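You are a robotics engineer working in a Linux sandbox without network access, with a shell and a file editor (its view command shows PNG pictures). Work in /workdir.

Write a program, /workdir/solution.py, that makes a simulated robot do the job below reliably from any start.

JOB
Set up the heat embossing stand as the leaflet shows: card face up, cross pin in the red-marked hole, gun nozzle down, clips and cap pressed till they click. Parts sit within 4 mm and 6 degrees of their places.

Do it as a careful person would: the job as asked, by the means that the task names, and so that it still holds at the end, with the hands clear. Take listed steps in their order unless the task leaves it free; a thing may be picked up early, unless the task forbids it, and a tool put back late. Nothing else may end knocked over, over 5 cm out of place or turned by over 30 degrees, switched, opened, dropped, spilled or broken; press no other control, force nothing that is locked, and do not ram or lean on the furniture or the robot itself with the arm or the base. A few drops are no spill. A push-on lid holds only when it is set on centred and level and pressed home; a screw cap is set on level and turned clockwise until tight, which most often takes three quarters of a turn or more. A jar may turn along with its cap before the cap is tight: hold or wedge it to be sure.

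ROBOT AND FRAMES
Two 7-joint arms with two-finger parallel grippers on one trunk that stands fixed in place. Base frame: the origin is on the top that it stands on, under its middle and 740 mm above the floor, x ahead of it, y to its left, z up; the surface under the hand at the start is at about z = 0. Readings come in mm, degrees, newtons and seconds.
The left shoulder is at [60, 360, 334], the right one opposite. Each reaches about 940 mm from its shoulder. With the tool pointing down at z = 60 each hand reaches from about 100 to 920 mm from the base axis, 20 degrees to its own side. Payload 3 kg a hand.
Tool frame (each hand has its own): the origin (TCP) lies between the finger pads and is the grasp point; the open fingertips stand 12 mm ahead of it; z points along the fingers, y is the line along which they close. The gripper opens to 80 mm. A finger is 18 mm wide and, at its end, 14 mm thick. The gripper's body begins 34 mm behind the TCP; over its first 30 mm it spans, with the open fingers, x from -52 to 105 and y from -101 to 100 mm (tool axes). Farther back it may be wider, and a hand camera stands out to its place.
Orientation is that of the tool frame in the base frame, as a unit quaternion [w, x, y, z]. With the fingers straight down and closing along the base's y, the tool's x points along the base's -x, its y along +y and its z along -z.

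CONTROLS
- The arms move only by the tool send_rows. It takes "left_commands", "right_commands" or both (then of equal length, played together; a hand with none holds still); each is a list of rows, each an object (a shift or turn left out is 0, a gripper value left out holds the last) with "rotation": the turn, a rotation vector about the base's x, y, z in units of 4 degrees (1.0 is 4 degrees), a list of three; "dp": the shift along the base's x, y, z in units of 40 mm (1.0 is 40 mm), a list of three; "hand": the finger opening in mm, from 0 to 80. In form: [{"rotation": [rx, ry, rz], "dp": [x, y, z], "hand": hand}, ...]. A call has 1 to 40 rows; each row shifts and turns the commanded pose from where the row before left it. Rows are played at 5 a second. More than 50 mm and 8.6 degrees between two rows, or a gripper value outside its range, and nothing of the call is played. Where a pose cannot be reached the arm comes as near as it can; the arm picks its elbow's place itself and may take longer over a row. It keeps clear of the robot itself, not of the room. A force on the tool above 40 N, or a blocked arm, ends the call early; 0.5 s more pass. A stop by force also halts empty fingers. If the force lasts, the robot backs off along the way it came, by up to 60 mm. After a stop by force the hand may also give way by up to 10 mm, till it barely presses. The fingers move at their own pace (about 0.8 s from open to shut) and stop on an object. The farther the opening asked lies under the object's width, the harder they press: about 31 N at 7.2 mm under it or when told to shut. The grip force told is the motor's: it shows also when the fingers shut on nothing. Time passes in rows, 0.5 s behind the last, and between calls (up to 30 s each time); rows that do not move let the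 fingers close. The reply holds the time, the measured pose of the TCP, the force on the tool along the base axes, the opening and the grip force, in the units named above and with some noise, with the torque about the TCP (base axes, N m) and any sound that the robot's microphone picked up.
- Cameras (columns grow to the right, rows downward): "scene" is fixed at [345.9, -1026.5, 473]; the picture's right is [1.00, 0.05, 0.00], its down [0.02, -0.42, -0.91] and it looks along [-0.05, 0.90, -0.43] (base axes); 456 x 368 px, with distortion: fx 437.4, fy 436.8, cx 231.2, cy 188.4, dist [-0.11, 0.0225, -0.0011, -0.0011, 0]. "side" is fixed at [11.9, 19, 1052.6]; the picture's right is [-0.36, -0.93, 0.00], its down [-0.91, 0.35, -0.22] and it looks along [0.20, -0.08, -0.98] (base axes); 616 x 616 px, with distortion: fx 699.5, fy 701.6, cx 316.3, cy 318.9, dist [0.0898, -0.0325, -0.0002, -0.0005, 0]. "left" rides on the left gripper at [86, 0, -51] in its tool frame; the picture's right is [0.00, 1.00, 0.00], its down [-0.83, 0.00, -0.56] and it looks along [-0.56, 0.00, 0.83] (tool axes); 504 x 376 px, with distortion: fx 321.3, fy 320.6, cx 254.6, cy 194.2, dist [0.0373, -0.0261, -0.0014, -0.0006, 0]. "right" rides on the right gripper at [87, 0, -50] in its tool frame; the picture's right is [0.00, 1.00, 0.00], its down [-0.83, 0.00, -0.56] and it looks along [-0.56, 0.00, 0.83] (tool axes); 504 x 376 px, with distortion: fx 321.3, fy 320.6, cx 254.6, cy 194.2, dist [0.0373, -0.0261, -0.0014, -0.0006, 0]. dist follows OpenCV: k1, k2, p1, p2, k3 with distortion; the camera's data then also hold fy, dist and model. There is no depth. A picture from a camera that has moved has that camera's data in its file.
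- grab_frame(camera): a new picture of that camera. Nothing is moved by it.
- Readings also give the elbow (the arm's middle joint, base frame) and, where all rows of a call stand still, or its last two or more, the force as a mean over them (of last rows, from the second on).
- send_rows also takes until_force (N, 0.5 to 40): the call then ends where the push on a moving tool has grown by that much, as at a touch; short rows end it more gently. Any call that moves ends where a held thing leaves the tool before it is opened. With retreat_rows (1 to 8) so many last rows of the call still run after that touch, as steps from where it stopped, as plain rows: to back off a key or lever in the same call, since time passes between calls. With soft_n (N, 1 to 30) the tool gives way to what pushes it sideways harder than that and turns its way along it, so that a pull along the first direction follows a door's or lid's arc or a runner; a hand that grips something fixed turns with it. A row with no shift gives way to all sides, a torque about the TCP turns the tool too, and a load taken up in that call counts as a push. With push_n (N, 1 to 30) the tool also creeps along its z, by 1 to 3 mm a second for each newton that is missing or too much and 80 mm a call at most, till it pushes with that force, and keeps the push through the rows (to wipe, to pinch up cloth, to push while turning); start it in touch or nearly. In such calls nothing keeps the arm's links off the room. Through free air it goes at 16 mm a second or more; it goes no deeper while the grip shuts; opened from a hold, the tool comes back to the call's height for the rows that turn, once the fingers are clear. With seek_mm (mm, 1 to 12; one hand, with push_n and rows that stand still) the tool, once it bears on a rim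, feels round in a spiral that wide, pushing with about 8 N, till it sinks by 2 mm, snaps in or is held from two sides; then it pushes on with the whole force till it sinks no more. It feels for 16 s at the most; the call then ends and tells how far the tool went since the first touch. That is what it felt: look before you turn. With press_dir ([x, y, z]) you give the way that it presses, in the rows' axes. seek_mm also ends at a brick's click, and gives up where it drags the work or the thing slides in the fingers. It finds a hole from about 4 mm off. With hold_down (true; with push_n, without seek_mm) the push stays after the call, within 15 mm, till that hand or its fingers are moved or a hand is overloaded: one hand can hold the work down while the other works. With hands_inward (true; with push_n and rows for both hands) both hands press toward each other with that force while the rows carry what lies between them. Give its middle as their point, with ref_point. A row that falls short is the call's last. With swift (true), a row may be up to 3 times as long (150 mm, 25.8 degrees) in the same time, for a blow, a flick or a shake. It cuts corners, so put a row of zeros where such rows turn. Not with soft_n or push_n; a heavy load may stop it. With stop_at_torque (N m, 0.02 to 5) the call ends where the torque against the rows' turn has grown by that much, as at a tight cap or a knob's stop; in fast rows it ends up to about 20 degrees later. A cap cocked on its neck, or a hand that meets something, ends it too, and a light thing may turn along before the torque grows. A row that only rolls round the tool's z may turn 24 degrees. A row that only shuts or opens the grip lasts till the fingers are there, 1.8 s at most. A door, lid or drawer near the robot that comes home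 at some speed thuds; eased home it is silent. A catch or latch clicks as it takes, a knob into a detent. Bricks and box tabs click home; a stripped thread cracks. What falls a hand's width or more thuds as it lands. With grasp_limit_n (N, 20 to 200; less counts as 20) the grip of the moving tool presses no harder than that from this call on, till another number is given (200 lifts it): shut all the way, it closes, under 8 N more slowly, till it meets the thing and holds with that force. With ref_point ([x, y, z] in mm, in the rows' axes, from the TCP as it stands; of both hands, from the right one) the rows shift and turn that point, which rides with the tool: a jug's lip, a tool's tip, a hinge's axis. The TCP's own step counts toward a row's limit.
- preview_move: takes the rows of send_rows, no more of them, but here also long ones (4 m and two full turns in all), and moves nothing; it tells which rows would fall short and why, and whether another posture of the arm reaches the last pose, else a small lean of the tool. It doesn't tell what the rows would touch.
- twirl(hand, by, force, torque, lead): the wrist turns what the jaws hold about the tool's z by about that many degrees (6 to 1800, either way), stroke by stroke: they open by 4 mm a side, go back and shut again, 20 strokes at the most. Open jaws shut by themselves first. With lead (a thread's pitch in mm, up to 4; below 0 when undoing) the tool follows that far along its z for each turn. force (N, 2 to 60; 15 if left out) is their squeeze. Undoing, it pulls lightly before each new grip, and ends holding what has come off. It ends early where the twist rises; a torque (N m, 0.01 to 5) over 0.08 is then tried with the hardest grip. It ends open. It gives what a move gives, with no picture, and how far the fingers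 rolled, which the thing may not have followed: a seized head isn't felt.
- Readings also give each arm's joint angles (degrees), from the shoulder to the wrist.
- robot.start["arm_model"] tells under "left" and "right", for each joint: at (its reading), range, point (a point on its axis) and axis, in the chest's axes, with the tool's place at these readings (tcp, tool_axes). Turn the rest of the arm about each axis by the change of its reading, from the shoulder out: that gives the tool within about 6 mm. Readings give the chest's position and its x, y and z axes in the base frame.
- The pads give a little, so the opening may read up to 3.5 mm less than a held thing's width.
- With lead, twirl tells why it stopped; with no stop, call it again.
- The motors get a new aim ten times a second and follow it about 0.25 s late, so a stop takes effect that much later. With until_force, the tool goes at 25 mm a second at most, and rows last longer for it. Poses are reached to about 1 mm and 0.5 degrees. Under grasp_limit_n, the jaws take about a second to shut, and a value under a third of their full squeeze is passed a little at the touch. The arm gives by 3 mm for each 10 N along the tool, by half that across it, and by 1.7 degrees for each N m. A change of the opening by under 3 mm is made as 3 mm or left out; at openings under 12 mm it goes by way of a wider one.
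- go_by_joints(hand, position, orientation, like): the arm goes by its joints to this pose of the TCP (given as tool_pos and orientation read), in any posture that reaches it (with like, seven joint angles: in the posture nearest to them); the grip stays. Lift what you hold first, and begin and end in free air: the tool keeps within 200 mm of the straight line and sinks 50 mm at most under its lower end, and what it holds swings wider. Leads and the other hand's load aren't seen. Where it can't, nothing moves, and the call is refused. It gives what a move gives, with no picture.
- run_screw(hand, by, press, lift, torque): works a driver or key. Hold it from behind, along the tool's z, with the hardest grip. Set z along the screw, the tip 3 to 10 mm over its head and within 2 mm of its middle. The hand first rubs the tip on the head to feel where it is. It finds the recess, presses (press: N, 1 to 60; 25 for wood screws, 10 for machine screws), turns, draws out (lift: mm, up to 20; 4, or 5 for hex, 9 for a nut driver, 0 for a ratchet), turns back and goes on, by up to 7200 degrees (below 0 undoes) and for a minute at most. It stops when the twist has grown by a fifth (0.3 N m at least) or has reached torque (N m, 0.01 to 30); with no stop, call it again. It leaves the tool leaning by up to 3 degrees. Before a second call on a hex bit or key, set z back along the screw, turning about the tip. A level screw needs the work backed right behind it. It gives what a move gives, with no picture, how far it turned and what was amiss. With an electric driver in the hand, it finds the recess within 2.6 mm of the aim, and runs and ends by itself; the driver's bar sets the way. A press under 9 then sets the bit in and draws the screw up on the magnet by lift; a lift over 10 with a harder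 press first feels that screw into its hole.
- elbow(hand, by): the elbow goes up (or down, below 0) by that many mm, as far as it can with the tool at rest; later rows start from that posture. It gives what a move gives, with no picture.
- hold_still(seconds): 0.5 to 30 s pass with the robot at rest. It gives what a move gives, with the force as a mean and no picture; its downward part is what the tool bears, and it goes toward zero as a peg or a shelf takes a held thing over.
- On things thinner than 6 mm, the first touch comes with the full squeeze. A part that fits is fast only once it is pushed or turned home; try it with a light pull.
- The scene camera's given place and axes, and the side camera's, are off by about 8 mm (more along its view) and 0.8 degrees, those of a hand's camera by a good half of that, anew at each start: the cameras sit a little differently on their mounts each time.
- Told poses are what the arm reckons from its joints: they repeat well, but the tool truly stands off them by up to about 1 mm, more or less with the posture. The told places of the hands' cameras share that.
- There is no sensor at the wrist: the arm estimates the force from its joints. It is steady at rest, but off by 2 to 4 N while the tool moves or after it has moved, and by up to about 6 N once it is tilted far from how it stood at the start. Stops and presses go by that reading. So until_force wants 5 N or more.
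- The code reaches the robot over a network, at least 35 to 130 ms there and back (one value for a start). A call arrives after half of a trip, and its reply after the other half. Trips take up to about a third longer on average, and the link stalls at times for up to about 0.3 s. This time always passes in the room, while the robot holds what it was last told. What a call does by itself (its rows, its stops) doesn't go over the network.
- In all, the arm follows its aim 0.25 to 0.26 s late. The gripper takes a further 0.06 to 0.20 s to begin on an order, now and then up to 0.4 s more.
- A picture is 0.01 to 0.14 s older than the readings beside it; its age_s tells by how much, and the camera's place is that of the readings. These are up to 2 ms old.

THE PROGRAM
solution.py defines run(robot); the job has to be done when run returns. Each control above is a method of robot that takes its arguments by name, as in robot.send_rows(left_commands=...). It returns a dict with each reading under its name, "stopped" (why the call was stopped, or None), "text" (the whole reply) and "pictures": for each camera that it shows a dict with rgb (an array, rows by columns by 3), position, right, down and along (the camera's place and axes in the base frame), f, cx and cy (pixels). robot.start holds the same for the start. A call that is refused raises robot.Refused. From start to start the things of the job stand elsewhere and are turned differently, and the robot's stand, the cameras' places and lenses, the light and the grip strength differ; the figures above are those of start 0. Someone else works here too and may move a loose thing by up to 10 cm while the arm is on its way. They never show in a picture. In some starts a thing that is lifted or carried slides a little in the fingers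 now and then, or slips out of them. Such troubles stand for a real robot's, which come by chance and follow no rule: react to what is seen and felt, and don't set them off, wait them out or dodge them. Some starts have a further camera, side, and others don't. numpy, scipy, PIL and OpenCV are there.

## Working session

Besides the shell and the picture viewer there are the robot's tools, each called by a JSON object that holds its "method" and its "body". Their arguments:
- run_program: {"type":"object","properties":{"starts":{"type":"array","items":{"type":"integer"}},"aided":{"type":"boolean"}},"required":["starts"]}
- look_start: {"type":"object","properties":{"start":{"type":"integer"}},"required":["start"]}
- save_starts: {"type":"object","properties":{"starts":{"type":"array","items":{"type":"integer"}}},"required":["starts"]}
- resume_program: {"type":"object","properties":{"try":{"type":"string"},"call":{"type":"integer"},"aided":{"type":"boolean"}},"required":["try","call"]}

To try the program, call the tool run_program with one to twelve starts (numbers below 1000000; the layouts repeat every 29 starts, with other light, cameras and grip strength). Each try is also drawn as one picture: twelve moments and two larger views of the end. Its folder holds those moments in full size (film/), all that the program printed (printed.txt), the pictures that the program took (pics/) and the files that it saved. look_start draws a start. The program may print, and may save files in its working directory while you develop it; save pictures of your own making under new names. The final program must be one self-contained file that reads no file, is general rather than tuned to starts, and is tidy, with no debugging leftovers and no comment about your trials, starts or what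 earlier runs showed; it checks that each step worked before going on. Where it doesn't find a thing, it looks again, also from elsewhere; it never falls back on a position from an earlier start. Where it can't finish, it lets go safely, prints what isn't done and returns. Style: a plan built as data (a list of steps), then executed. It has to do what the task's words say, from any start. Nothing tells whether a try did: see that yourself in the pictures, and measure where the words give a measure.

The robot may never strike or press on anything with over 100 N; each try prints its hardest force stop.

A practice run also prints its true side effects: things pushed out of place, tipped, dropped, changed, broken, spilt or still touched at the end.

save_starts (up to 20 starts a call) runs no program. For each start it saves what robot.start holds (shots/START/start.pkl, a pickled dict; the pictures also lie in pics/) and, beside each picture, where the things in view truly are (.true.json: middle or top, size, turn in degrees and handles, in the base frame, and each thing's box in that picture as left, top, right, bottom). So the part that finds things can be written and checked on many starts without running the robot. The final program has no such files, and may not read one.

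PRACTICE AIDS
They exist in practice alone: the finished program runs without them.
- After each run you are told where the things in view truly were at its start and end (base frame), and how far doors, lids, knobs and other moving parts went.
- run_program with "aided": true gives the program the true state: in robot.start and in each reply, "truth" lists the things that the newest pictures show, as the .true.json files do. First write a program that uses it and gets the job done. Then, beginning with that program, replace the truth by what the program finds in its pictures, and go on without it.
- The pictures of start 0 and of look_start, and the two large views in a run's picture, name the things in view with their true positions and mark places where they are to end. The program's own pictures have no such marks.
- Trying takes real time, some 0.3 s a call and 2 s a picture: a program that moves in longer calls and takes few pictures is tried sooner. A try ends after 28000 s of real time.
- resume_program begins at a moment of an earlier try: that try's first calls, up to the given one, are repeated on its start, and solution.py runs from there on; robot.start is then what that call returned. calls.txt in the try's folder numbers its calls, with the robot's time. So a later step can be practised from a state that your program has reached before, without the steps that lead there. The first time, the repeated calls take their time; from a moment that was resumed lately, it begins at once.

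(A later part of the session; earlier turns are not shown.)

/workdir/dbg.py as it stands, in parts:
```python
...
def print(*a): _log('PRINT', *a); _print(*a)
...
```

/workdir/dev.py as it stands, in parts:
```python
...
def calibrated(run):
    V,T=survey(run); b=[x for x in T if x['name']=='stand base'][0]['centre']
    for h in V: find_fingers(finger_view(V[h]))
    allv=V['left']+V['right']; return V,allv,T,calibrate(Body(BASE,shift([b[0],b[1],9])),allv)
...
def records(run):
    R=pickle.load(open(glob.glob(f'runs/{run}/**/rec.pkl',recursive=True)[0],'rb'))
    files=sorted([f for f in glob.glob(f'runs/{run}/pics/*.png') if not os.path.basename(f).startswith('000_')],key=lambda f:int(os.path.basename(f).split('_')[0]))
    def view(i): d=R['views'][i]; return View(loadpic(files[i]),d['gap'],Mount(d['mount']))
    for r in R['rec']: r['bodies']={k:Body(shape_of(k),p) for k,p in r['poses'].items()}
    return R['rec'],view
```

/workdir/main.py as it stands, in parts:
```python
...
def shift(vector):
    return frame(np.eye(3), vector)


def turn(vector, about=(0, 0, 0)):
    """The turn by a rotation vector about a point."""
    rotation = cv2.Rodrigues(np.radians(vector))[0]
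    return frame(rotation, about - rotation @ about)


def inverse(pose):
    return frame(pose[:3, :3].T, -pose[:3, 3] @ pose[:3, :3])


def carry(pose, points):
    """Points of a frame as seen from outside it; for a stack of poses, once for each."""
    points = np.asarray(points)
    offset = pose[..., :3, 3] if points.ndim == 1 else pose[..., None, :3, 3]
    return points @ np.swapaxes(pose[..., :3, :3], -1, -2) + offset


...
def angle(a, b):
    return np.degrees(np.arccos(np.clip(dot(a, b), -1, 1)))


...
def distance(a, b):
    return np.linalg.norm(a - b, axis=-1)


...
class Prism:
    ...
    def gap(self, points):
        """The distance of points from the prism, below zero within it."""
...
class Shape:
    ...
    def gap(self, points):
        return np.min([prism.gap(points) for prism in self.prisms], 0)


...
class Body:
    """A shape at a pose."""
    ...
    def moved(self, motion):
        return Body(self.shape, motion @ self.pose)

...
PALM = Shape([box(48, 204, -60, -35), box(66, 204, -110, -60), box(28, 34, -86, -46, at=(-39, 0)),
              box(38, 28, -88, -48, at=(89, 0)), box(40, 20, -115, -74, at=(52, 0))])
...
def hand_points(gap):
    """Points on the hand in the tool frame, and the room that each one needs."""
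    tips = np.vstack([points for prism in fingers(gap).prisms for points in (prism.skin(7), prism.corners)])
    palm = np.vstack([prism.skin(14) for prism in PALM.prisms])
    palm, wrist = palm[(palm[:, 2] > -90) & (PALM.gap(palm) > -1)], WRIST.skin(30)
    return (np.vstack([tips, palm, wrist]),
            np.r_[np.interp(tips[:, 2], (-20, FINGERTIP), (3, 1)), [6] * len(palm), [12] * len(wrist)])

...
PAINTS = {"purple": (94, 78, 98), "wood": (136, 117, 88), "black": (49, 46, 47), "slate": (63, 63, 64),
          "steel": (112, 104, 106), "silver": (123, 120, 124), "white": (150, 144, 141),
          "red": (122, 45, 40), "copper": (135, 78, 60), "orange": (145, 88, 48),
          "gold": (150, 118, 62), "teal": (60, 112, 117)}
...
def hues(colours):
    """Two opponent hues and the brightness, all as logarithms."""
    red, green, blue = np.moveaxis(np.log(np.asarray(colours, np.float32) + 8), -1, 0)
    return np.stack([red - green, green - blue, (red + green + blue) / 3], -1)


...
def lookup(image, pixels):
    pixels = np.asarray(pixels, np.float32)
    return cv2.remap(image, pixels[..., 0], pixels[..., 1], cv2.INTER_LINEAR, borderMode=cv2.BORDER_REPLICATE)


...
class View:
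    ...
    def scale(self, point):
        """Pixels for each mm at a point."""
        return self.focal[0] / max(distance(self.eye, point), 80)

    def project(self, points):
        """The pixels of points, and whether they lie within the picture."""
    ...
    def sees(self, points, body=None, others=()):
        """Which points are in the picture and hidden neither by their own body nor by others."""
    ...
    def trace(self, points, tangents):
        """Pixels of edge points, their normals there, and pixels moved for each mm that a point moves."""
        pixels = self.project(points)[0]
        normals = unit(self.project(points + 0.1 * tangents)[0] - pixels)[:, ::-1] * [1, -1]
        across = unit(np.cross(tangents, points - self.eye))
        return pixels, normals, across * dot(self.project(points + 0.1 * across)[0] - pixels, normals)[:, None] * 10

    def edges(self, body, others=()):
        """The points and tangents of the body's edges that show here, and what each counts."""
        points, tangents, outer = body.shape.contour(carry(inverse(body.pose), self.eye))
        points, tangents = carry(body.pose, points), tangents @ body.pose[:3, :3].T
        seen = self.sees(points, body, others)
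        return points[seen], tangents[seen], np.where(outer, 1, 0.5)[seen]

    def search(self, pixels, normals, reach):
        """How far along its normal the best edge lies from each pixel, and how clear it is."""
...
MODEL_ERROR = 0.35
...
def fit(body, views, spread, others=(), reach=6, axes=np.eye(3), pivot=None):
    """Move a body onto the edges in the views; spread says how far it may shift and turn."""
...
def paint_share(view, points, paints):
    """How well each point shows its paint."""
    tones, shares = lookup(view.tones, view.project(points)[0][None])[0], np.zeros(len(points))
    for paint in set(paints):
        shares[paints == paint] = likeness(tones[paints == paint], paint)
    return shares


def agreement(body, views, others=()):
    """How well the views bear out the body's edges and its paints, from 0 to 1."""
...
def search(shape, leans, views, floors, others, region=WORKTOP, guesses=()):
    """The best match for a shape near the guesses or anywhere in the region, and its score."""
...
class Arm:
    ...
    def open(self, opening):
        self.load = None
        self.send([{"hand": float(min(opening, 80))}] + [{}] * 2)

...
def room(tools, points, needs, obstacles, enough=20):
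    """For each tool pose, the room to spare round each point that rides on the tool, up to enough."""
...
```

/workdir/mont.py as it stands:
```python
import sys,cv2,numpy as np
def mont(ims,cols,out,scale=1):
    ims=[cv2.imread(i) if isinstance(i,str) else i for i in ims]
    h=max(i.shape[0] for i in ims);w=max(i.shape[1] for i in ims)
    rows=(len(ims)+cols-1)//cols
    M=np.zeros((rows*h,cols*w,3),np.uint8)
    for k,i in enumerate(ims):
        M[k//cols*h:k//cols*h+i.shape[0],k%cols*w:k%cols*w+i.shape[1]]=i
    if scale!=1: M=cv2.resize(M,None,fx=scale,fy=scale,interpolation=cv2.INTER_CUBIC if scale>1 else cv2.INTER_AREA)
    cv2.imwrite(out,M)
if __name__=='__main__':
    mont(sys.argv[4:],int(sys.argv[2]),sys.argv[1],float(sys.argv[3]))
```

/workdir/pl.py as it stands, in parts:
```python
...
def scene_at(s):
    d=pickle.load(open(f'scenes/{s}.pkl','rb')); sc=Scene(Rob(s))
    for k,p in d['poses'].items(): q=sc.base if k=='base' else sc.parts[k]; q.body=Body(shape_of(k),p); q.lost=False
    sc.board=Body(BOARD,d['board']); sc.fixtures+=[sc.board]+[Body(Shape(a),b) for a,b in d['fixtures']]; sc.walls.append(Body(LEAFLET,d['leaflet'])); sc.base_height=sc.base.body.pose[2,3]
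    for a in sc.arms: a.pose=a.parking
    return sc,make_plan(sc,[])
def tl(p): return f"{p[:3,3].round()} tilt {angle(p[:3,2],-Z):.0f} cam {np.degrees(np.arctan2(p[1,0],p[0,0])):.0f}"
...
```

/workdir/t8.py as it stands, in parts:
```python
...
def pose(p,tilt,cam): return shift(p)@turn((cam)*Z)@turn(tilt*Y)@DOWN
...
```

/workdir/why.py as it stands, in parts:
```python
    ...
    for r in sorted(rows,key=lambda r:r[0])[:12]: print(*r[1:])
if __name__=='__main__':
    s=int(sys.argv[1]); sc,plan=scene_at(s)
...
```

View /workdir/v/s.png

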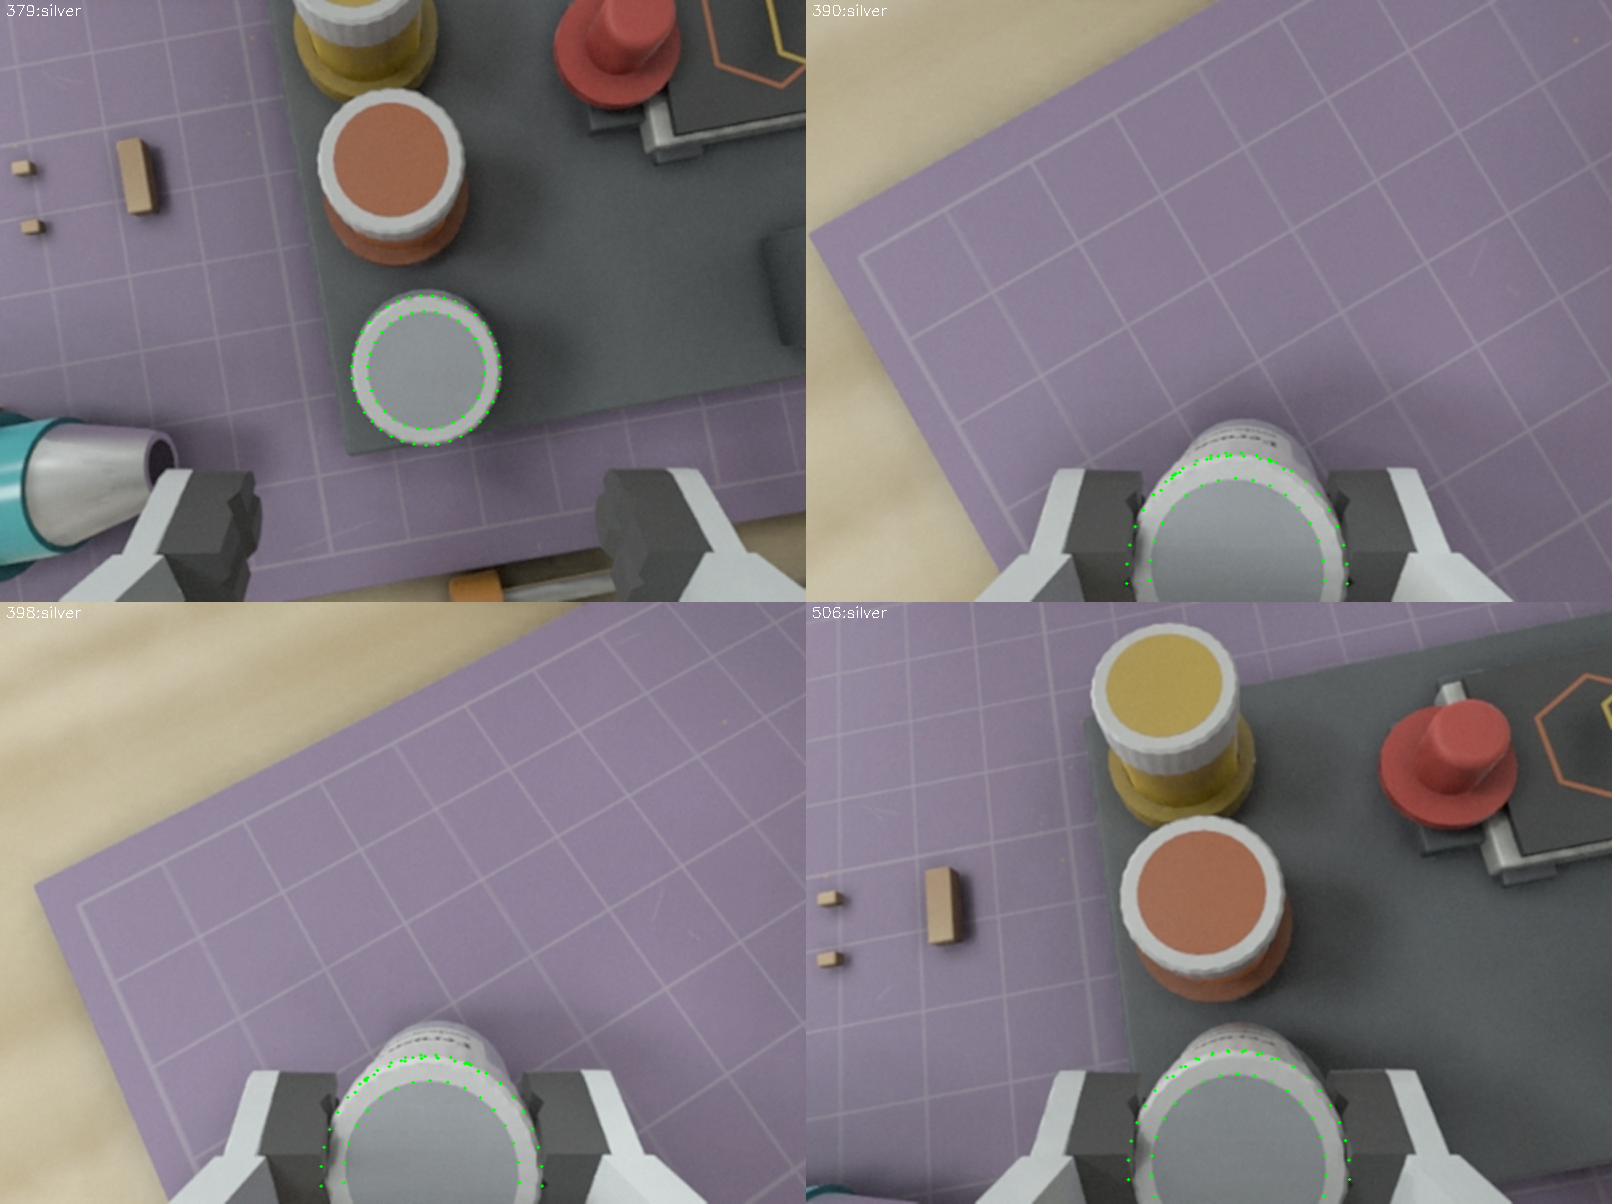

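```bash
cd /workdir; cat t16.py; python3 - <<'EOF'
import glob,re
rows=[];n=0
for f in sorted(glob.glob('runs/0[34]*_start*/log.txt')):
    if int(f[5:8])<36: continue
    prev=''
    for l in open(f):
        if ' shut ' in l: prev='shut'
        m=re.search(r'load (.*?) e\[(.*?)\] lean ([\d.]+)/(\d+).* ([\d.]+)$',l)
        if m:
            if prev=='shut':
                n+=1
                e=[float(x) for x in m[2].split()]; le,lt=float(m[3]),int(m[4])
                off=min(abs(lt-x) for x in (0,90,180,120,30,48))
                if off>4 or abs(le-lt)>3.5 or max(map(abs,e))>3.5: print(f[5:-8],l.strip())
            prev=''
print(n)
EOF
```

```text
from dev import *
"re-measure loads offline: real records and synthetic slides"
NAMES = {'tile': 'white tile', 'card': 'powdered card', 'column': 'square column', 'pin': 'cross pin', 'holder': 'holder arm', 'cap': 'column cap','gun': 'heat gun', 'first clip': 'red clip', 'second clip': 'red clip'}
rng=np.random.default_rng(0); import collections; S=collections.defaultdict(list)
def err(name,b,T):
    t=min([t for t in T if NAMES.get(name,name.replace(' pot',' powder pot')) in t['name']],key=lambda t:distance(b.middle,t['centre']))
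    return b.middle-t['centre'], angle(b.pose[:3,2],-Z if name=='pin' else Z)-t['tilt']
for run in sys.argv[2:]:
    rec,view=records(run); nb=0
    for r in rec:
        if r['tag']!='load': continue
        v=view(r['view']); B=r['bodies']; b=B[r['name']]; oth=[x for k,x in B.items() if k!=r['name']]
        e,a=err(r['name'],b,r['truth']); good=abs(e).max()<3 and abs(a)<4
        if sys.argv[1]=='bad':
            if good: continue
            nb+=1
            if nb%3!=1: continue
            t=time.time(); n=measure_held(b,v.tool,v,oth); e2,a2=err(r['name'],n,r['truth'])
            print(run,r['n'],r['name'],e.round(1),round(a),'%.2f'%agreement(b,[v],oth),'->',e2.round(1),round(a2),'%.2f'%agreement(n,[v],oth),'%.1fs'%(time.time()-t))
        elif good:
            for k in range(2):
                sl=shift([rng.uniform(-4,4),0,rng.uniform(-8,3)])@turn(rng.uniform(-15,15)*Y) if k else np.eye(4)
                n=measure_held(b.moved(v.tool@sl@inverse(v.tool)),v.tool,v,oth)
                d=distance(n.middle,b.middle); an=angle(n.pose[:3,2],b.pose[:3,2]); S[r['name'].split()[-1],k].append((d,an))
                if d>1.5 or an>3: print('  off',run,r['n'],r['name'],k,'%.1f %.1f'%(d,an),'%.2f %.2f'%(agreement(b,[v],oth),agreement(n,[v],oth)),*err(r['name'],n,r['truth']))
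for k in sorted(S): print(k,len(S[k]),np.percentile(S[k],[50,90],axis=0).T.round(1).tolist())
037_start20 [470 617] load gun e[-0.1 0.5 -1.3] lean 4.9/5 0.59
037_start21 [443 595] load gun e[0.2 0.7 -0. ] lean 5.3/6 0.46
037_start23 [419 540] load gun e[0.3 -1.1 -2.5] lean 4.1/5 0.55
037_start24 [90 133] load tile e[0.5 1.2 0.2] lean 5.1/5 yaw -179.8/90 0.39
037_start25 [193 253] load gold pot e[-7.4 -6.7 -1.3] lean 83.4/81 0.31
037_start25 [441 574] load gun e[-0.2 -2.6 3.6] lean 7.0/5 0.22
037_start26 [427 565] load gun e[-0.3 -0.2 -1.6] lean 3.7/6 0.45
037_start28 [497 654] load gun e[-0.8 -0.9 6.7] lean 5.1/5 0.47
037_start28 [631 922] load gun e[0.4 -0. 0.1] lean 4.9/5 0.64
039_start12 [487 643] load gun e[0.6 1.3 -0.3] lean 5.0/5 0.49
039_start18 [422 543] load gun e[0.1 0.3 -0.7] lean 4.9/5 0.62
039_start19 [534 703] load gun e[-0.6 0.1 -1.5] lean 5.2/5 0.57
039_start22 [422 563] load gun e[-0. -0.2 -1.4] lean 4.8/5 0.62
039_start24 [410 567] load gun e[0.4 0.2 0.2] lean 4.5/5 0.46
040_start0 [235 320] load silver pot e[0. -0.9 1.6] lean 87.7/85 0.77
040_start12 [199 292] load first clip e[0.8 1.9 -3.5] lean 0.1/30 0.46
040_start2 [493 622] load gun e[-0.3 0.7 -0.9] lean 4.5/5 0.52
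040_start3 [220 282] load gold pot e[1.9 -1.4 13. ] lean 0.4/1 0.30
040_start3 [579 735] load holder e[-0.3 -1. 4.1] lean 1.4/3 yaw -0.4/-90 0.26
040_start3 [786 1101] load gun e[-0. 0.4 -1. ] lean 4.7/5 0.60
040_start4 [586 765] load gun e[0.1 0.1 -0.8] lean 4.2/5 0.60
041_start13 [416 526] load gun e[0.4 -0.4 -0.9] lean 4.2/5 0.63
041_start14 [397 524] load gun e[-0.2 0.5 -1.1] lean 5.0/5 0.30
041_start15 [464 559] load gun e[0.1 0.4 -1. ] lean 4.8/5 0.49
041_start16 [572 766] load gun e[0. 0.3 -0.4] lean 4.6/5 0.48
041_start17 [328 432] load silver pot e[2. 3.5 8.9] lean 4.5/0 0.66
041_start17 [503 661] load gun e[-1. 0.4 -0.5] lean 4.3/5 0.58
041_start5 [450 584] load gun e[0.5 -0.6 -0. ] lean 4.8/5 0.78
041_start7 [422 554] load gun e[0.1 0.2 -0.7] lean 5.1/5 0.56
041_start8 [474 591] load gun e[0.1 -0.3 6.1] lean 4.8/5 0.51
041_start8 [631 916] load gun e[0.6 0.7 -1.2] lean 5.1/5 0.65
041_start9 [409 525] load gun e[0.4 0.4 -0.5] lean 5.1/5 0.49
042_start14 [332 431] load pin e[1.6 -2. -2.1] lean 87.0/91 0.80
042_start6 [559 693] load cap e[-2.4 2.8 2.7] lean 29.1/175 0.71
047_start100 [387 480] load gun e[-0.1 0.6 -1.1] lean 4.5/5 0.57
047_start107 [219 288] load copper pot e[-5.4 -3.8 3. ] lean 35.0/8 0.49
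047_start108 [388 493] load gun e[-0.3 -0.8 -1.1] lean 4.5/5 0.60
047_start109 [434 568] load gun e[-0.5 0.4 -0. ] lean 4.5/5 0.54
047_start111 [498 654] load gun e[0.6 0.3 0.2] lean 5.1/5 0.54
047_start112 [439 562] load gun e[0.2 -0.2 -0.3] lean 4.8/5 0.47
049_start115 [399 522] load gun e[-0.1 0.3 -0.6] lean 5.2/5 0.61
049_start116 [323 452] load pin e[-5.3 1.8 -9.3] lean 75.2/92 0.76
049_start116 [390 585] load silver pot e[2.1 -3.5 1.3] lean 12.0/6 0.70
049_start118 [71 110] load tile e[0.9 -0.5 -0.4] lean 4.5/5 yaw -179.7/90 0.78
049_start118 [413 587] load gun e[-0.5 0.5 -0.9] lean 4.5/5 0.62
049_start120 [482 642] load gun e[-0.8 -0.5 -1.2] lean 4.2/5 0.35
049_start121 [494 681] load gun e[0.3 -0.2 -0.7] lean 5.1/5 0.33
049_start122 [416 561] load cap e[0.2 -4. -0.2] lean 38.5/1 0.74
049_start122 [481 644] load gun e[-0.6 0.3 -0.9] lean 4.6/5 0.59
049_start123 [364 472] load cap e[-0. 0.8 -0.7] lean 5.5/6 0.76
049_start123 [392 507] load gun e[-0.3 1.4 -1.7] lean 4.8/5 0.67
789
```

```bash
cd /workdir; sed -n 1,298p src/a_geometry.py
```

```text
"""Set up the heat embossing stand as its leaflet shows.

Every part is described by a few prisms. The hand cameras find it by its colour and measure it by
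fitting the edges of those prisms; the same prisms serve to plan grips and paths that touch nothing
else. Lengths are in mm, angles in degrees, forces in N; poses are 4 x 4 matrices in the base frame.
"""
import itertools
from contextlib import suppress
from copy import copy
from dataclasses import dataclass, field, replace
from functools import cache, cached_property

import cv2
import numpy as np
from scipy.spatial.transform import Rotation

X, Y, Z = np.eye(3)


class Trouble(Exception):
    """A step did not work; the text says what was seen or felt."""


# ---------------------------------------------------------------- poses

def unit(vectors):
    return vectors / np.maximum(np.linalg.norm(vectors, axis=-1, keepdims=True), 1e-9)


def dot(a, b):
    return (a * b).sum(-1)


def frame(rotation, position):
    pose = np.eye(4)
    pose[:3, :3], pose[:3, 3] = rotation, position
    return pose


def shift(vector):
    return frame(np.eye(3), vector)


def turn(vector, about=(0, 0, 0)):
    """The turn by a rotation vector about a point."""
    rotation = cv2.Rodrigues(np.radians(vector))[0]
    return frame(rotation, about - rotation @ about)


def inverse(pose):
    return frame(pose[:3, :3].T, -pose[:3, 3] @ pose[:3, :3])


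def carry(pose, points):
    """Points of a frame as seen from outside it; for a stack of poses, once for each."""
    points = np.asarray(points)
    offset = pose[..., :3, 3] if points.ndim == 1 else pose[..., None, :3, 3]
    return points @ np.swapaxes(pose[..., :3, :3], -1, -2) + offset


def turn_between(start, end):
    return np.degrees(Rotation.from_matrix(end[:3, :3] @ start[:3, :3].T).as_rotvec())


def angle(a, b):
    return np.degrees(np.arccos(np.clip(dot(a, b), -1, 1)))


def swing(a, b):
    """The shortest rotation vector that takes direction a to direction b."""
    return unit(np.cross(a, b) + 1e-7 * Y) * angle(a, b)


def distance(a, b):
    return np.linalg.norm(a - b, axis=-1)


# ---------------------------------------------------------------- shapes

@dataclass(eq=False)
class Prism:
    """A box (size along x, y) or a round body (diameter at foot, top) along its part's z."""
    round: bool
    size: tuple
    heights: tuple
    paint: str = None
    at: tuple = (0, 0)
    bore: float = 0
    bevel: float = 0
    edges: str = "top foot side"

    @cached_property
    def middle(self):
        return np.array([*self.at, np.mean(self.heights)])

    @cached_property
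    def half(self):
        across = [max(self.size)] * 2 if self.round else self.size
        return np.array([*across, np.ptp(self.heights)]) / 2

    def outline(self, share, step, bore=False):
        """Points and outward normals round the prism at a share of its height."""
        z = self.heights[0] + share * np.ptp(self.heights)
        a, b = np.array((self.bore, self.bore) if bore else self.size) / 2
        if self.round:
            radius = a + share * (b - a)
            turns = np.linspace(0, 2 * np.pi, max(10, int(6.3 * radius / step)), endpoint=False)
            normals = np.c_[np.cos(turns), np.sin(turns), 0 * turns]
            points = radius * normals
        else:
            points, normals = [], []
            for normal, along, out, half in ((X, Y, a, b), (Y, X, b, a)):
                count = int(2 * half / step) + 1
                run = (np.arange(count)[:, None] - (count - 1) / 2) * 2 * half / (count + 0.4)
                for sign in (1, -1):
                    points.append(sign * out * normal + run * along)
                    normals.append(np.tile(sign * normal, (count, 1)))
            points, normals = np.vstack(points), np.vstack(normals)
        return points + [*self.at, z], -normals if bore else normals

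    @cached_property
    def corners(self):
        return self.middle + self.half * list(itertools.product((1, -1), repeat=3))

    def skin(self, step):
        """Points all over the surface."""
        shares = np.linspace(0, 1, int(2 * self.half[2] / step) + 2)
        points = [self.outline(share, step)[0] for share in shares]
        inner = self.bore / 2 / self.half[0]
        count = int((1 - inner) * min(self.half[:2]) / step) + 1
        for share, scale in itertools.product((0, 1), (np.arange(count) + 0.5) / count):
            scale = inner + (1 - inner) * scale
            rim = self.outline(share, step / scale)[0]
            points.append(self.middle + (rim - self.middle) * [scale, scale, 1])
        return np.vstack(points)

    def contour(self, eye, step):
        """Points and tangents of the edges that may show, and whether each is an outline."""
        found = []
        for name, share, up in (("top", 1, Z), ("foot", 0, -Z)):
            for bore in {False, self.bore > 0} if name in self.edges else ():
                points, normals = self.outline(share, step, bore)
                tangents, rays = np.cross(normals, up), eye - points
                outer = (dot(normals, rays) > 0) != (rays @ up > 0)
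                if self.bevel and not bore:
                    bulge = unit(np.cross(tangents, rays))
                    bulge *= np.sign(dot(bulge, normals + up))[:, None]
                    bulge = np.where(outer[:, None], bulge, unit(normals + up))
                    points = points + self.bevel * (bulge - normals - up)
                keep = outer | (self.bevel < 1.2) | bore
                found.append((points[keep], tangents[keep], outer[keep]))
        if "side" in self.edges:
            height = 2 * self.half[2]
            count = int(height / step) + 1
            shares = 0.5 + ((np.arange(count)[:, None] + 0.5) / count - 0.5) * (0.9 - 2 * self.bevel / height)
            axis = np.array([*self.at, self.heights[0]]) + shares * height * Z
            eye = eye - [*self.at, self.heights[0]]
            if self.round:
                foot, slope = self.size[0] / 2, (self.size[1] - self.size[0]) / 2 / height
                share = (foot + slope * eye[2]) / max(np.hypot(*eye[:2]), 1e-6)
                for sign in (1, -1) if abs(share) < 0.99 else ():
                    heading = np.arctan2(eye[1], eye[0]) + sign * np.arccos(share)
                    out = np.array([np.cos(heading), np.sin(heading), 0])
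                    found.append((axis + (foot + slope * height * shares) * out,
                                  np.tile(unit(Z + slope * out), (count, 1)), np.full(count, True)))
            else:
                for signs in itertools.product((1, -1), repeat=2):
                    facing = eye[:2] * signs > self.half[:2]
                    found.append((axis + [*(self.half[:2] * signs), 0], np.tile(Z, (count, 1)),
                                  np.full(count, facing[0] != facing[1])))
        return found

    def crossing(self, starts, rays, half):
        """Where rays enter and leave an endless prism of this kind and half size."""
        if self.round:
            a, b = dot(rays, rays), dot(starts, rays)
            root = np.sqrt(np.maximum(b * b - a * (dot(starts, starts) - half[0] ** 2), 0))
            return (-b - root) / a, (-b + root) / a
        low, high = (-half - starts) / rays, (half - starts) / rays
        return np.minimum(low, high).max(1), np.maximum(low, high).min(1)

    def hides(self, points, eye, grow):
        """Which of the points the prism, grown by so much, hides from the eye."""
        starts, rays = points - self.middle, eye - points + 1e-7
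        half = self.half + grow - 0.35 * self.bevel
        if self.round:
            half[:2] -= np.ptp(self.size) / 2
        low, high = (-half[2] - starts[:, 2]) / rays[:, 2], (half[2] - starts[:, 2]) / rays[:, 2]
        enter, leave = self.crossing(starts[:, :2], rays[:, :2], half[:2])
        enter = np.maximum(np.maximum(enter, np.minimum(low, high)), 0)
        leave = np.minimum(np.minimum(leave, np.maximum(low, high)), 1)
        hidden = leave > enter
        if self.bore:
            low, high = self.crossing(starts[:, :2], rays[:, :2], np.full(2, self.bore / 2 - grow))
            hidden &= (low > enter) | (high < leave)
        return hidden

    def gap(self, points):
        """The distance of points from the prism, below zero within it."""
        over = np.abs(points - self.middle)
        if self.round:
            over = np.c_[np.hypot(over[:, 0], over[:, 1]), over[:, 2]] - self.half[1:]
        else:
            over = over - self.half
        return np.linalg.norm(np.maximum(over, 0), axis=1) + np.minimum(over.max(1), 0)


def box(length, width, low, high, paint=None, **more):
    return Prism(False, (length, width), (low, high), paint, **more)


def tube(diameter, low, high, paint=None, top=None, **more):
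    return Prism(True, (diameter, top or diameter), (low, high), paint, **more)


def hexagon(middle, radius):
    """Points and tangents along the sides of a flat hexagon, in the form of a contour."""
    normals = np.repeat([turn(heading * Z)[:3, 1] for heading in range(0, 360, 60)], 4, 0)
    tangents = np.cross(normals, Z)
    shares = np.tile([-0.36, -0.12, 0.12, 0.36], 6)[:, None]
    return middle + radius * (normals + shares * tangents), tangents, np.full(len(normals), False)


@dataclass(eq=False)
class Shape:
    """Prisms, and the edges of what is printed on them."""
    prisms: list
    marks: tuple = ()

    @cached_property
    def bounds(self):
        return (np.min([p.middle - p.half for p in self.prisms], 0),
                np.max([p.middle + p.half for p in self.prisms], 0))

    @cached_property
    def middle(self):
        return np.mean(self.bounds, 0)

    @cached_property
    def radius(self):
        return distance(*self.bounds) / 2

    @cached_property
    def step(self):
        return 1.5 + self.radius / 25

    @cached_property
    def skin(self):
        """Points on the surface and the paint at each."""
        skins = [(prism.skin(2 * self.step), prism.paint) for prism in self.prisms]
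        return (np.vstack([points for points, _ in skins]),
                np.concatenate([[paint or ""] * len(points) for points, paint in skins]))

    def contour(self, eye):
        found = [edge for prism in self.prisms for edge in prism.contour(eye, self.step)]
        return [np.concatenate(column) for column in zip(*found, *self.marks)]

    def hides(self, points, eye, grow):
        return np.any([prism.hides(points, eye, grow) for prism in self.prisms], 0)

    def gap(self, points):
        return np.min([prism.gap(points) for prism in self.prisms], 0)


@dataclass(eq=False)
class Body:
    """A shape at a pose."""
    shape: Shape
    pose: np.ndarray

    @property
    def middle(self):
        return carry(self.pose, self.shape.middle)

    @property
    def points(self):
        return carry(self.pose, self.shape.skin[0])

    def moved(self, motion):
        return Body(self.shape, motion @ self.pose)

    def hides(self, points, eye, grow):
        back = inverse(self.pose)
        return self.shape.hides(carry(back, points), carry(back, eye), grow)

    def gap(self, points):
        """The distance of points from the body, below zero within it."""
        return self.shape.gap(carry(inverse(self.pose), points))

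    def close(self, points, reach):
        """The indices of the points that may lie within reach of the body."""
        middle, half = self.middle, np.abs(self.pose[:3, :3]) @ np.ptp(self.shape.bounds, axis=0) / 2 + reach
        found = np.flatnonzero(points[:, 2] < middle[2] + half[2])
        for axis in (1, 0):
            found = found[np.abs(points[found, axis] - middle[axis]) < half[axis]]
        return found
```

```bash
cd /workdir; mkdir -p bench; cat > t27.py <<'EOF'
from dev import *
"in-hand benchmark: candidates and their features"
NAMES = {'tile': 'white tile', 'card': 'powdered card', 'column': 'square column', 'pin': 'cross pin', 'holder': 'holder arm', 'cap': 'column cap','gun': 'heat gun', 'first clip': 'red clip', 'second clip': 'red clip'}
def truth(name,b,T):
    c=[t for t in T if NAMES.get(name,name.replace(' pot',' powder pot')) in t['name']]
    return min(c,key=lambda t:distance(b.middle,t['centre'])) if c else None
def tilt(name,b): return angle(b.pose[:3,2],-Z if name=='pin' else Z)
def slide(b,tool,x,z,a): return b.moved(tool@shift([x,0,z])@turn(a*Y)@inverse(tool))
def reference(name,b,t,tool,off):
    e=b.middle-t['centre']-off
    if abs(e).max()<2.2 and abs(tilt(name,b)-t['tilt'])<3: return b,True
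    bestv=(1e9,None)
    for a in np.arange(-45,45,.5):
        c=slide(b,tool,0,0,a); d=(t['centre']+off-c.middle)@tool[:3,:3]; c=c.moved(shift(tool[:3,:3]@(d*[1,0,1])))
        v=(tilt(name,c)-t['tilt'])**2+.02*(d[0]**2+d[2]**2)+d[1]**2
        if v<bestv[0]: bestv=(v,c)
    return bestv[1],False
def features(body,view,others,tool):
    pts,tan,cnt=view.edges(body,others)
    if len(pts)<2: return np.zeros(9)
    sc=view.scale(body.middle); noise=1.2*np.hypot(.95,MODEL_ERROR*sc); px,nm,_=view.trace(pts,tan)
    off,cl=view.search(px,nm,round(noise+1)); m=cl*np.exp(-np.square(off/noise))
    w=1/np.exp(-np.square(distance(px[:,None],px)/(.55*body.shape.step*sc))).sum(1)
    a=agreement(body,[view],others); paint=a/max(cnt@m/(cnt.sum()+4),1e-9)
    return np.array([cnt@m,cnt.sum(),(w*cnt)@m,w@cnt,paint,np.linalg.norm(px.std(0)),Body(PALM,tool).gap(body.points).min(),w@m,w.sum()])
def cands(guess,tool,view,others):
    f=lambda b,s,r: fit(b,[view],s,others,r,tool[:3,:3],tool[:3,3]); loose=(5,.5,5,1,10,1)
    out=[guess,f(guess,(1,.5,.7,.7,2,.7),3),f(guess,loose,8)]+[f(slide(guess,tool,x,z,a),loose,4) for x in (-6,0,6) for z in (-6,0,6,12) for a in range(-30,31,12)]
    return out
if __name__=='__main__':
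    part=int(sys.argv[1]); rng=np.random.default_rng(part); out=[]
    runs=sorted(d[5:] for d in glob.glob('runs/0[34]*_start*') if int(d[5:8])>=39 and int(d[5:8]) not in (38,43))
    for run in runs[part::2]:
        try: rec,view=records(run)
        except Exception as e: print(run,e); continue
        last=None; off=np.array([0,-.8,-.5])
        for r in rec:
            if r['tag']=='track' and r['truth']:
                tb=[t for t in r['truth'] if t['name']=='stand base']
            first=last!=(r['tag'],r['name']) and r['tag']=='load'
            if r['tag']!='track': last=(r['tag'],r['name'])
            if not first: continue
            B=r['bodies']; name=r['name']; b=B[name]; t=truth(name,b,r['truth'])
            if not t: continue
            e=b.middle-t['centre']-off; good=abs(e).max()<2.2 and abs(tilt(name,b)-t['tilt'])<3
            if good and rng.random()>{'pot':.3,'clip':.3,'pin':.4}.get(name.split()[-1],.5): continue
            v=view(r['view']); oth=[x for k,x in B.items() if k!=name]; ref,good=reference(name,b,t,v.tool,off)
            for k,(d,a) in enumerate(((.7,1),(4,7),(8,20))):
                g=slide(ref,v.tool,rng.uniform(-d,d),rng.uniform(-d,d),rng.uniform(-a,a)); C=cands(g,v.tool,v,oth)
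                out.append(dict(run=run,n=r['n'],name=name,k=k,good=good,ref=inverse(v.tool)@ref.pose,poses=np.array([inverse(v.tool)@c.pose for c in C]),F=np.array([features(c,v,oth,v.tool) for c in C])))
        print(run,len(out),flush=True); pickle.dump(out,open(f'bench/held{part}.pkl','wb'))
EOF
(OMP_NUM_THREADS=1 timeout 3000 python3 t27.py 0 > bench/l0.txt 2>&1 &); (OMP_NUM_THREADS=1 timeout 3000 python3 t27.py 1 > bench/l1.txt 2>&1 &); sleep 200; tail -3 bench/l0.txt bench/l1.txt; ls -d runs/0[34]*_start* | wc -l
```

```text
87tail: option used in invalid context -- 3
```

```bash
cd /workdir; for f in bench/l0.txt bench/l1.txt; do tail -n 2 $f; done; cat t25.py; cat mc.py | head -50
```

```text
040_start2 84
040_start4 108
040_start12 69
040_start3 87
from why import *
rec,view=records('047_start107'); r=[r for r in rec if r['tag']=='confirm'][-1]
sc,plan=scene_at(20)
for k,b in r['bodies'].items(): (sc.base if k=='base' else sc.parts[k]).body=b
p=sc.parts['copper pot']; print(p.body.middle,p.body.pose[:3,2])
why(sc,p,p.body.pose,PLAY_TO_TAKE,20*Z)
ims=[]
for r in [r for r in rec if r['tag']=='confirm'][-2:]:
  for i in (r['view'],r['view']-1):
    v=view(i); im=(255*(v.image[:,:,::-1]/255.)**.7).astype(np.uint8).copy()
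    for b in TRUNK[:3]:
        P=v.edges(b)[0]
        if len(P):
            for q in v.project(P)[0]: cv2.circle(im,tuple(q.astype(int)),2,(0,255,0),-1)
    ims.append(im)
mont(ims[:2],2,'v/s.png',1.2)
st=[s for s in plan if s.part is p][0]
l=best_leg(sc,p,st.place); print(l and (l.arm.name,tl(l.taking),tl(l.leaving)))
from pl import *
"Monte Carlo of moved and dropped parts"
rng=np.random.default_rng(int(sys.argv[1]))
for s in map(int,sys.argv[2:]):
    sc,plan=scene_at(s)
    for st in plan:
        p=st.part; b0=p.body
        for mode in ('drop','drop','drop') if any(k in p.name for k in os.environ.get('P','').split(',')) else ():
            for _ in range(50):
                lean=rng.choice(p.kind.lies) if mode=='drop' else min(p.kind.leans,key=lambda l:abs(l-angle(b0.pose[:3,2],Z)))
                if p.name=='column': lean=90
                c=b0.middle+turn(rng.uniform(0,360)*Z)[:3,0]*rng.uniform(30,100) if mode=='moved' else b0.middle+rng.uniform(0,1)*(st.place.goal[:3,3]-b0.middle)+rng.normal(0,15,3)
                b=set_on(sc.floors(p),Body(b0.shape,shift(c)@turn(rng.uniform(0,360)*Z)@turn(lean*Y)@shift(-b0.shape.middle)))
                if min(o.gap(b.points).min() for o in sc.obstacles(p) if o not in (TABLE,sc.board))>-0.01 and abs(b.points[:,2].min()-floor_height(sc.floors(p),b.middle[None])[0])<1: break
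            else: continue
            p.body=b; t0=time.time(); n=legs(sc,st); how=f'{time.time()-t0:.0f}s'
            if n<1:
                p.body=b; near_={o.name:o.body.gap(b.points).min() for o in (sc.base,*sc.parts.values()) if o is not p}
                how=' '.join(f'{k}{"*" if k!="base" and sc.parts[k].place else ""}:{v:.0f}' for k,v in near_.items() if v<60)
                for o in sc.parts.values():
                    if o is not p and not o.place and near_[o.name]<120 and best_leg(sc.without([o]),p,st.place): how='ROOM by '+o.name; break
                pickle.dump(b.pose,open(f'/tmp/mc_{s}_{p.name[:3]}.pkl','wb'))
            print(s,p.name.replace(' ','_'),mode,lean,n,(b.middle).round(),(b.middle-sc.base.body.middle)[:2].round(),how,flush=True)
        p.body=b0; done(st)
```

```bash
cd /workdir; cat pl.py why.py; cat > t28.py <<'EOF'
from why import *
rec,view=records('049_start116'); r=[r for r in rec if r['n']==506 and r['tag']=='load'][0]
sc,plan=scene_at(0)
for k,b in r['bodies'].items(): (sc.base if k=='base' else sc.parts[k]).body=b
tool=shift(-8*Z)@r['tool']; print(tl(tool))
P,N=hand_points(34); R=room([tool],P,N,sc.walls)[0]+N
for lo,hi in ((0,3),(4,6),(7,12)):
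    m=(N>=lo)&(N<=hi); i=np.flatnonzero(m)[R[m].argmin()]; print(lo,hi,R[i],P[i],carry(tool,P[i]))
print(sc.walls[-1].pose)
EOF
python3 t28.py; grep -n "leant" runs/049_start116/log.txt | head; sed -n 505,511p runs/049_start116/calls.txt
```

```text
from dev import *
"offline planning on saved scenes"
class Rob:
    def __init__(s,n): s.start=pickle.load(open(f'shots/{n}/start.pkl','rb'))
main.ring_colours=lambda *a:POWDERS; main.red_band=lambda b,v,h:h==87
def scene_at(s):
    d=pickle.load(open(f'scenes/{s}.pkl','rb')); sc=Scene(Rob(s))
    for k,p in d['poses'].items(): q=sc.base if k=='base' else sc.parts[k]; q.body=Body(shape_of(k),p); q.lost=False
    sc.board=Body(BOARD,d['board']); sc.fixtures+=[sc.board]+[Body(Shape(a),b) for a,b in d['fixtures']]; sc.walls.append(Body(LEAFLET,d['leaflet'])); sc.base_height=sc.base.body.pose[2,3]
    for a in sc.arms: a.pose=a.parking
    return sc,make_plan(sc,[])
def tl(p): return f"{p[:3,3].round()} tilt {angle(p[:3,2],-Z):.0f} cam {np.degrees(np.arctan2(p[1,0],p[0,0])):.0f}"
def legs(sc,st):
    "number of legs needed, 0 if none"
    for n in range(1,5):
        l=best_leg(sc,st.part,st.place)
        if not l: return 0
        st.part.body=Body(st.part.kind.shape,l.leaving@l.grip.in_hand)
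        if l.place is st.place: return n
    return -1
def done(st): st.part.body=Body(st.part.kind.shape,st.place.goal); st.part.place=st.place
if __name__=='__main__':
  for s in map(int,sys.argv[1:]):
    sc,plan=scene_at(s); o=''; t=time.time()
    for st in plan:
        n=legs(sc,st); done(st)
        if n!=1: o+=f' {st.part.name}:{n}'
    print(s,o,f'{time.time()-t:.0f}s',flush=True)
from pl import *
def why(sc,part,pose,play,lead):
    G=[*part.kind.grips,*part.kind.spares]; W=np.repeat([g.width for g in G],len(part.kind.spins))
    "count where the candidates die"
    kind=part.kind; spins=np.array([turn(s*Z) for s in kind.spins]); tools=pose@spins@np.array([g.pose for g in G])[:,None]
    T=tools.reshape(-1,4,4); body=Body(kind.shape,pose)
    aw=np.array([awkwardness(a.side,T) for a in sc.arms]); print('cands',len(T),'awk ok',np.isfinite(aw).sum(1))
    names={id(p.body):p.name for p in (sc.base,*sc.parts.values())}; names[id(TABLE)]='table'; names[id(sc.board)]='board'; names[id(body)]='self'
    for i,w in enumerate(sc.walls+TRUNK): names[id(w)]=f'wall{i}'
    obs=sc.obstacles(part)+[body]
    ok=np.flatnonzero(np.isfinite(crowding(T,W[0]+play,[TABLE,sc.board,body]))); print('floor ok',len(ok),'and awk',np.isfinite(aw[:,ok]).sum(1))
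    rows=[]
    for i in ok:
        bl=[names.get(id(o),'fix') for o in obs if any(np.isinf(crowding(m[None],W[i]+play,[o]))[0] for m in (T[i],backed(T[i],22),backed(T[i],45),*([shift(lead)@T[i]] if o is not body else [])))]
        rows.append((len(bl)+np.isinf(aw[:,i]).all(),tl(T[i]),aw[:,i].round(1),bl,[np.round(posture(a.side,T[i])) for a in sc.arms]))
    for r in sorted(rows,key=lambda r:r[0])[:12]: print(*r[1:])
if __name__=='__main__':
    s=int(sys.argv[1]); sc,plan=scene_at(s)
    for st in plan:
        if sys.argv[2] in st.part.name: break
        done(st)
    p=st.part
    if len(sys.argv)>3: p.body=Body(p.kind.shape,pickle.load(open(f'/tmp/mc_{s}_{p.name[:3]}.pkl','rb')))
    print(p.name,p.body.middle,p.body.pose[:3,2],p.body.pose[:3,0]); why(sc,p,p.body.pose,PLAY_TO_TAKE,20*Z)
[ 429. -288.   61.] tilt 48 cam 166
0 3 32.0 [ 9.   19.88 -7.  ] [ 431.84 -267.14   70.7 ]
4 6 31.65025794233088 [-53.  10. -86.] [ 528.91 -293.53   78.59]
7 12 -27.584694746025605 [ -52.77   15.5  -270.  ] [ 665.2  -303.49  201.93]
[[   0.48   -0.02   -0.87  525.  ]
 [   0.01    1.     -0.02 -230.  ]
 [   0.87    0.      0.48    0.  ]
 [   0.      0.      0.      1.  ]]
232:[508 767] send_rows the right wrist leant on something, up to 9 N =
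234:[509 772] send_rows the right wrist leant on something, up to 6 N =
236:[510 773] send_rows the right wrist leant on something, up to 6 N =
505 763.8 s send_rows
506 763.9 s grab_frame
507 765.0 s send_rows
508 767.0 s send_rows
509 771.8 s send_rows
510 773.0 s send_rows
511 774.0 s send_rows
```

```bash
cd /workdir; for f in bench/l0.txt bench/l1.txt; do tail -n 1 $f; done; cat > t29.py <<'EOF'
from dev import *
"paint shares of the pin"
for run in ['049_start119','049_start123','047_start100','047_start103','047_start110','049_start114','049_start120']:
    rec,view=records(run)
    for r in [r for r in rec if r['name']=='pin' and r['tag'] in('load','confirm','refine')]:
        v=view(r['view']); B=r['bodies']; b=B['pin']; oth=[x for k,x in B.items() if k!='pin']
        skin,paints=b.points,b.shape.skin[1]; seen=v.sees(skin,b,oth)&(paints!='')
        if not seen.any(): continue
        sh=paint_share(v,skin[seen],paints[seen]); tn=lookup(v.tones,v.project(skin[seen])[0][None])[0]
        print(run,r['tag'],r['n'],'%.2f'%agreement(b,[v],oth),*[f"{p} n{(paints[seen]==p).sum()} {sh[paints[seen]==p].mean():.2f} {np.median(tn[paints[seen]==p],0)-hues(PAINTS[p])}" for p in sorted(set(paints[seen]))])
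EOF
python3 t29.py
```

```text
040_start4 108
041_start10 111
049_start119 refine 281 0.63 orange n36 0.43 [-0.01 -0.06 -0.1 ] steel n59 0.72 [-0.01 -0.    0.09]
049_start119 load 291 0.65 orange n33 0.26 [-0.08 -0.28 -0.59] steel n66 0.73 [0.01 0.01 0.02]
049_start119 confirm 297 0.72 orange n33 0.38 [-0.03 -0.22 -0.22] steel n67 0.74 [-0.01  0.    0.09]
049_start119 refine 303 0.72 orange n43 0.37 [-0.11 -0.44 -0.06] steel n52 0.83 [0.   0.01 0.12]
049_start119 load 313 0.34 orange n36 0.27 [0.04 0.11 0.29] steel n69 0.05 [0.09 0.28 0.26]
049_start119 confirm 324 0.42 orange n35 0.53 [ 0.   -0.03  0.28] steel n22 0.04 [0.15 0.28 0.15]
049_start119 confirm 427 0.72 orange n66 0.53 [-0.12 -0.17  0.09] steel n20 0.46 [-0.03  0.13 -0.28]
049_start123 refine 272 0.44 orange n36 0.39 [-0.02 -0.17 -0.07] steel n59 0.61 [-0.01  0.03  0.15]
049_start123 load 283 0.75 orange n33 0.30 [-0.13 -0.26 -0.46] steel n59 0.70 [0.02 0.05 0.04]
049_start123 confirm 289 0.63 orange n33 0.42 [ 0.01 -0.09 -0.25] steel n66 0.52 [0.04 0.02 0.06]
049_start123 refine 295 0.76 orange n43 0.42 [-0.1  -0.41 -0.07] steel n53 0.69 [0.02 0.02 0.17]
049_start123 load 305 0.38 orange n32 0.23 [0.11 0.29 0.37] steel n62 0.06 [0.1  0.28 0.14]
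049_start123 confirm 313 0.48 orange n39 0.40 [-0.08 -0.2   0.11] steel n32 0.10 [ 0.1   0.27 -0.05]
049_start123 confirm 416 0.39 orange n61 0.64 [-0.12 -0.13  0.03] steel n13 0.00 [ 0.32  0.46 -0.53]
047_start100 refine 275 0.61 orange n36 0.43 [ 0.01 -0.05 -0.21] steel n59 0.64 [-0.02 -0.01  0.02]
047_start100 load 285 0.63 orange n32 0.23 [-0.02 -0.11 -0.52] steel n59 0.64 [-0.    0.01 -0.15]
047_start100 confirm 291 0.79 orange n33 0.35 [ 0.01 -0.14 -0.23] steel n66 0.73 [ 0.01 -0.02 -0.1 ]
047_start100 refine 297 0.68 orange n42 0.43 [-0.07 -0.4  -0.07] steel n53 0.71 [ 0.02 -0.02 -0.05]
047_start100 load 308 0.29 orange n31 0.36 [0.09 0.15 0.14] steel n68 0.03 [0.11 0.33 0.35]
047_start100 confirm 313 0.43 orange n8 0.42 [-0.18 -0.16  0.17] steel n18 0.03 [0.09 0.31 0.37]
047_start100 confirm 414 0.31 orange n66 0.59 [-0.11 -0.15  0.09] steel n19 0.01 [ 0.3   0.43 -0.44]
047_start103 refine 280 0.62 orange n36 0.37 [-0.03 -0.3  -0.14] steel n59 0.65 [-0.02 -0.    0.17]
047_start103 load 290 0.68 orange n33 0.25 [-0.12 -0.3  -0.59] steel n66 0.71 [0.01 0.01 0.04]
047_start103 confirm 297 0.73 orange n33 0.38 [-0.   -0.24 -0.26] steel n66 0.72 [0.   0.   0.12]
047_start103 refine 303 0.71 orange n42 0.37 [-0.11 -0.44 -0.04] steel n52 0.79 [ 0.   -0.01  0.19]
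047_start103 load 314 0.32 orange n33 0.47 [0.04 0.11 0.15] steel n68 0.03 [0.1  0.3  0.36]
047_start103 confirm 320 0.27 orange n21 0.36 [-0.15 -0.15  0.24] steel n26 0.04 [0.1  0.31 0.38]
047_start103 confirm 330 0.68 orange n48 0.59 [0.02 0.09 0.07] steel n6 0.30 [ 0.13  0.09 -0.54]
047_start103 confirm 452 0.41 orange n58 0.58 [-0.11 -0.16  0.22] steel n8 0.01 [ 0.28  0.43 -0.46]
047_start110 refine 267 0.62 orange n36 0.39 [-0.08 -0.1  -0.09] steel n59 0.58 [-0.06 -0.01 -0.17]
047_start110 load 278 0.64 orange n33 0.23 [-0.1  -0.31 -0.59] steel n59 0.69 [ 0.01  0.02 -0.04]
047_start110 confirm 284 0.71 orange n36 0.33 [-0.05 -0.35 -0.27] steel n59 0.60 [ 0.03 -0.01 -0.02]
047_start110 refine 290 0.77 orange n42 0.40 [-0.1  -0.4  -0.07] steel n60 0.79 [ 0.01 -0.    0.15]
047_start110 load 300 0.31 orange n34 0.38 [0.04 0.15 0.15] steel n61 0.03 [0.09 0.31 0.32]
047_start110 confirm 307 0.23 orange n18 0.39 [0.03 0.05 0.24] steel n26 0.04 [0.08 0.3  0.41]
047_start110 confirm 317 0.65 orange n48 0.61 [0.04 0.1  0.16] steel n6 0.17 [ 0.15  0.11 -0.62]
047_start110 confirm 429 0.66 orange n47 0.53 [-0.14 -0.17  0.14] steel n4 0.28 [-0.07  0.16 -0.15]
049_start114 refine 285 0.54 orange n36 0.42 [-0.02 -0.17 -0.22] steel n59 0.67 [-0.02  0.01  0.13]
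049_start114 load 295 0.71 orange n33 0.30 [-0.11 -0.28 -0.53] steel n59 0.72 [0.03 0.03 0.06]
049_start114 confirm 301 0.76 orange n33 0.41 [-0.04 -0.26 -0.27] steel n67 0.73 [0.01 0.01 0.09]
049_start114 refine 307 0.77 orange n42 0.39 [-0.12 -0.42 -0.05] steel n53 0.85 [0.01 0.02 0.18]
049_start114 load 318 0.76 orange n34 0.28 [-0.02 -0.14 -0.54] steel n68 0.79 [0.01 0.06 0.13]
049_start114 confirm 331 0.82 orange n8 0.42 [-0.24 -0.39 -0.08] steel n26 0.97 [-0.01  0.04  0.11]
049_start114 confirm 434 0.68 orange n58 0.55 [-0.12 -0.22 -0.18] steel n12 0.18 [ 0.36  0.46 -0.59]
049_start120 refine 332 0.60 orange n36 0.33 [-0.05 -0.29 -0.19] steel n59 0.66 [-0.02 -0.01 -0.03]
049_start120 load 343 0.72 orange n33 0.28 [-0.18 -0.29 -0.53] steel n59 0.67 [ 0.01  0.01 -0.12]
049_start120 confirm 349 0.61 orange n33 0.42 [ 0.01 -0.1  -0.21] steel n66 0.51 [ 0.04  0.   -0.06]
049_start120 refine 355 0.68 orange n41 0.41 [-0.08 -0.44 -0.09] steel n52 0.74 [-0.   -0.01  0.15]
049_start120 load 366 0.69 orange n34 0.21 [-0.01 -0.11 -0.64] steel n67 0.84 [0.   0.03 0.06]
049_start120 confirm 376 0.82 orange n10 0.37 [-0.22 -0.39 -0.05] steel n21 0.98 [-0.01  0.04  0.07]
049_start120 confirm 507 0.28 orange n68 0.53 [-0.13 -0.22  0.03] steel n20 0.02 [ 0.21  0.31 -0.44]
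```

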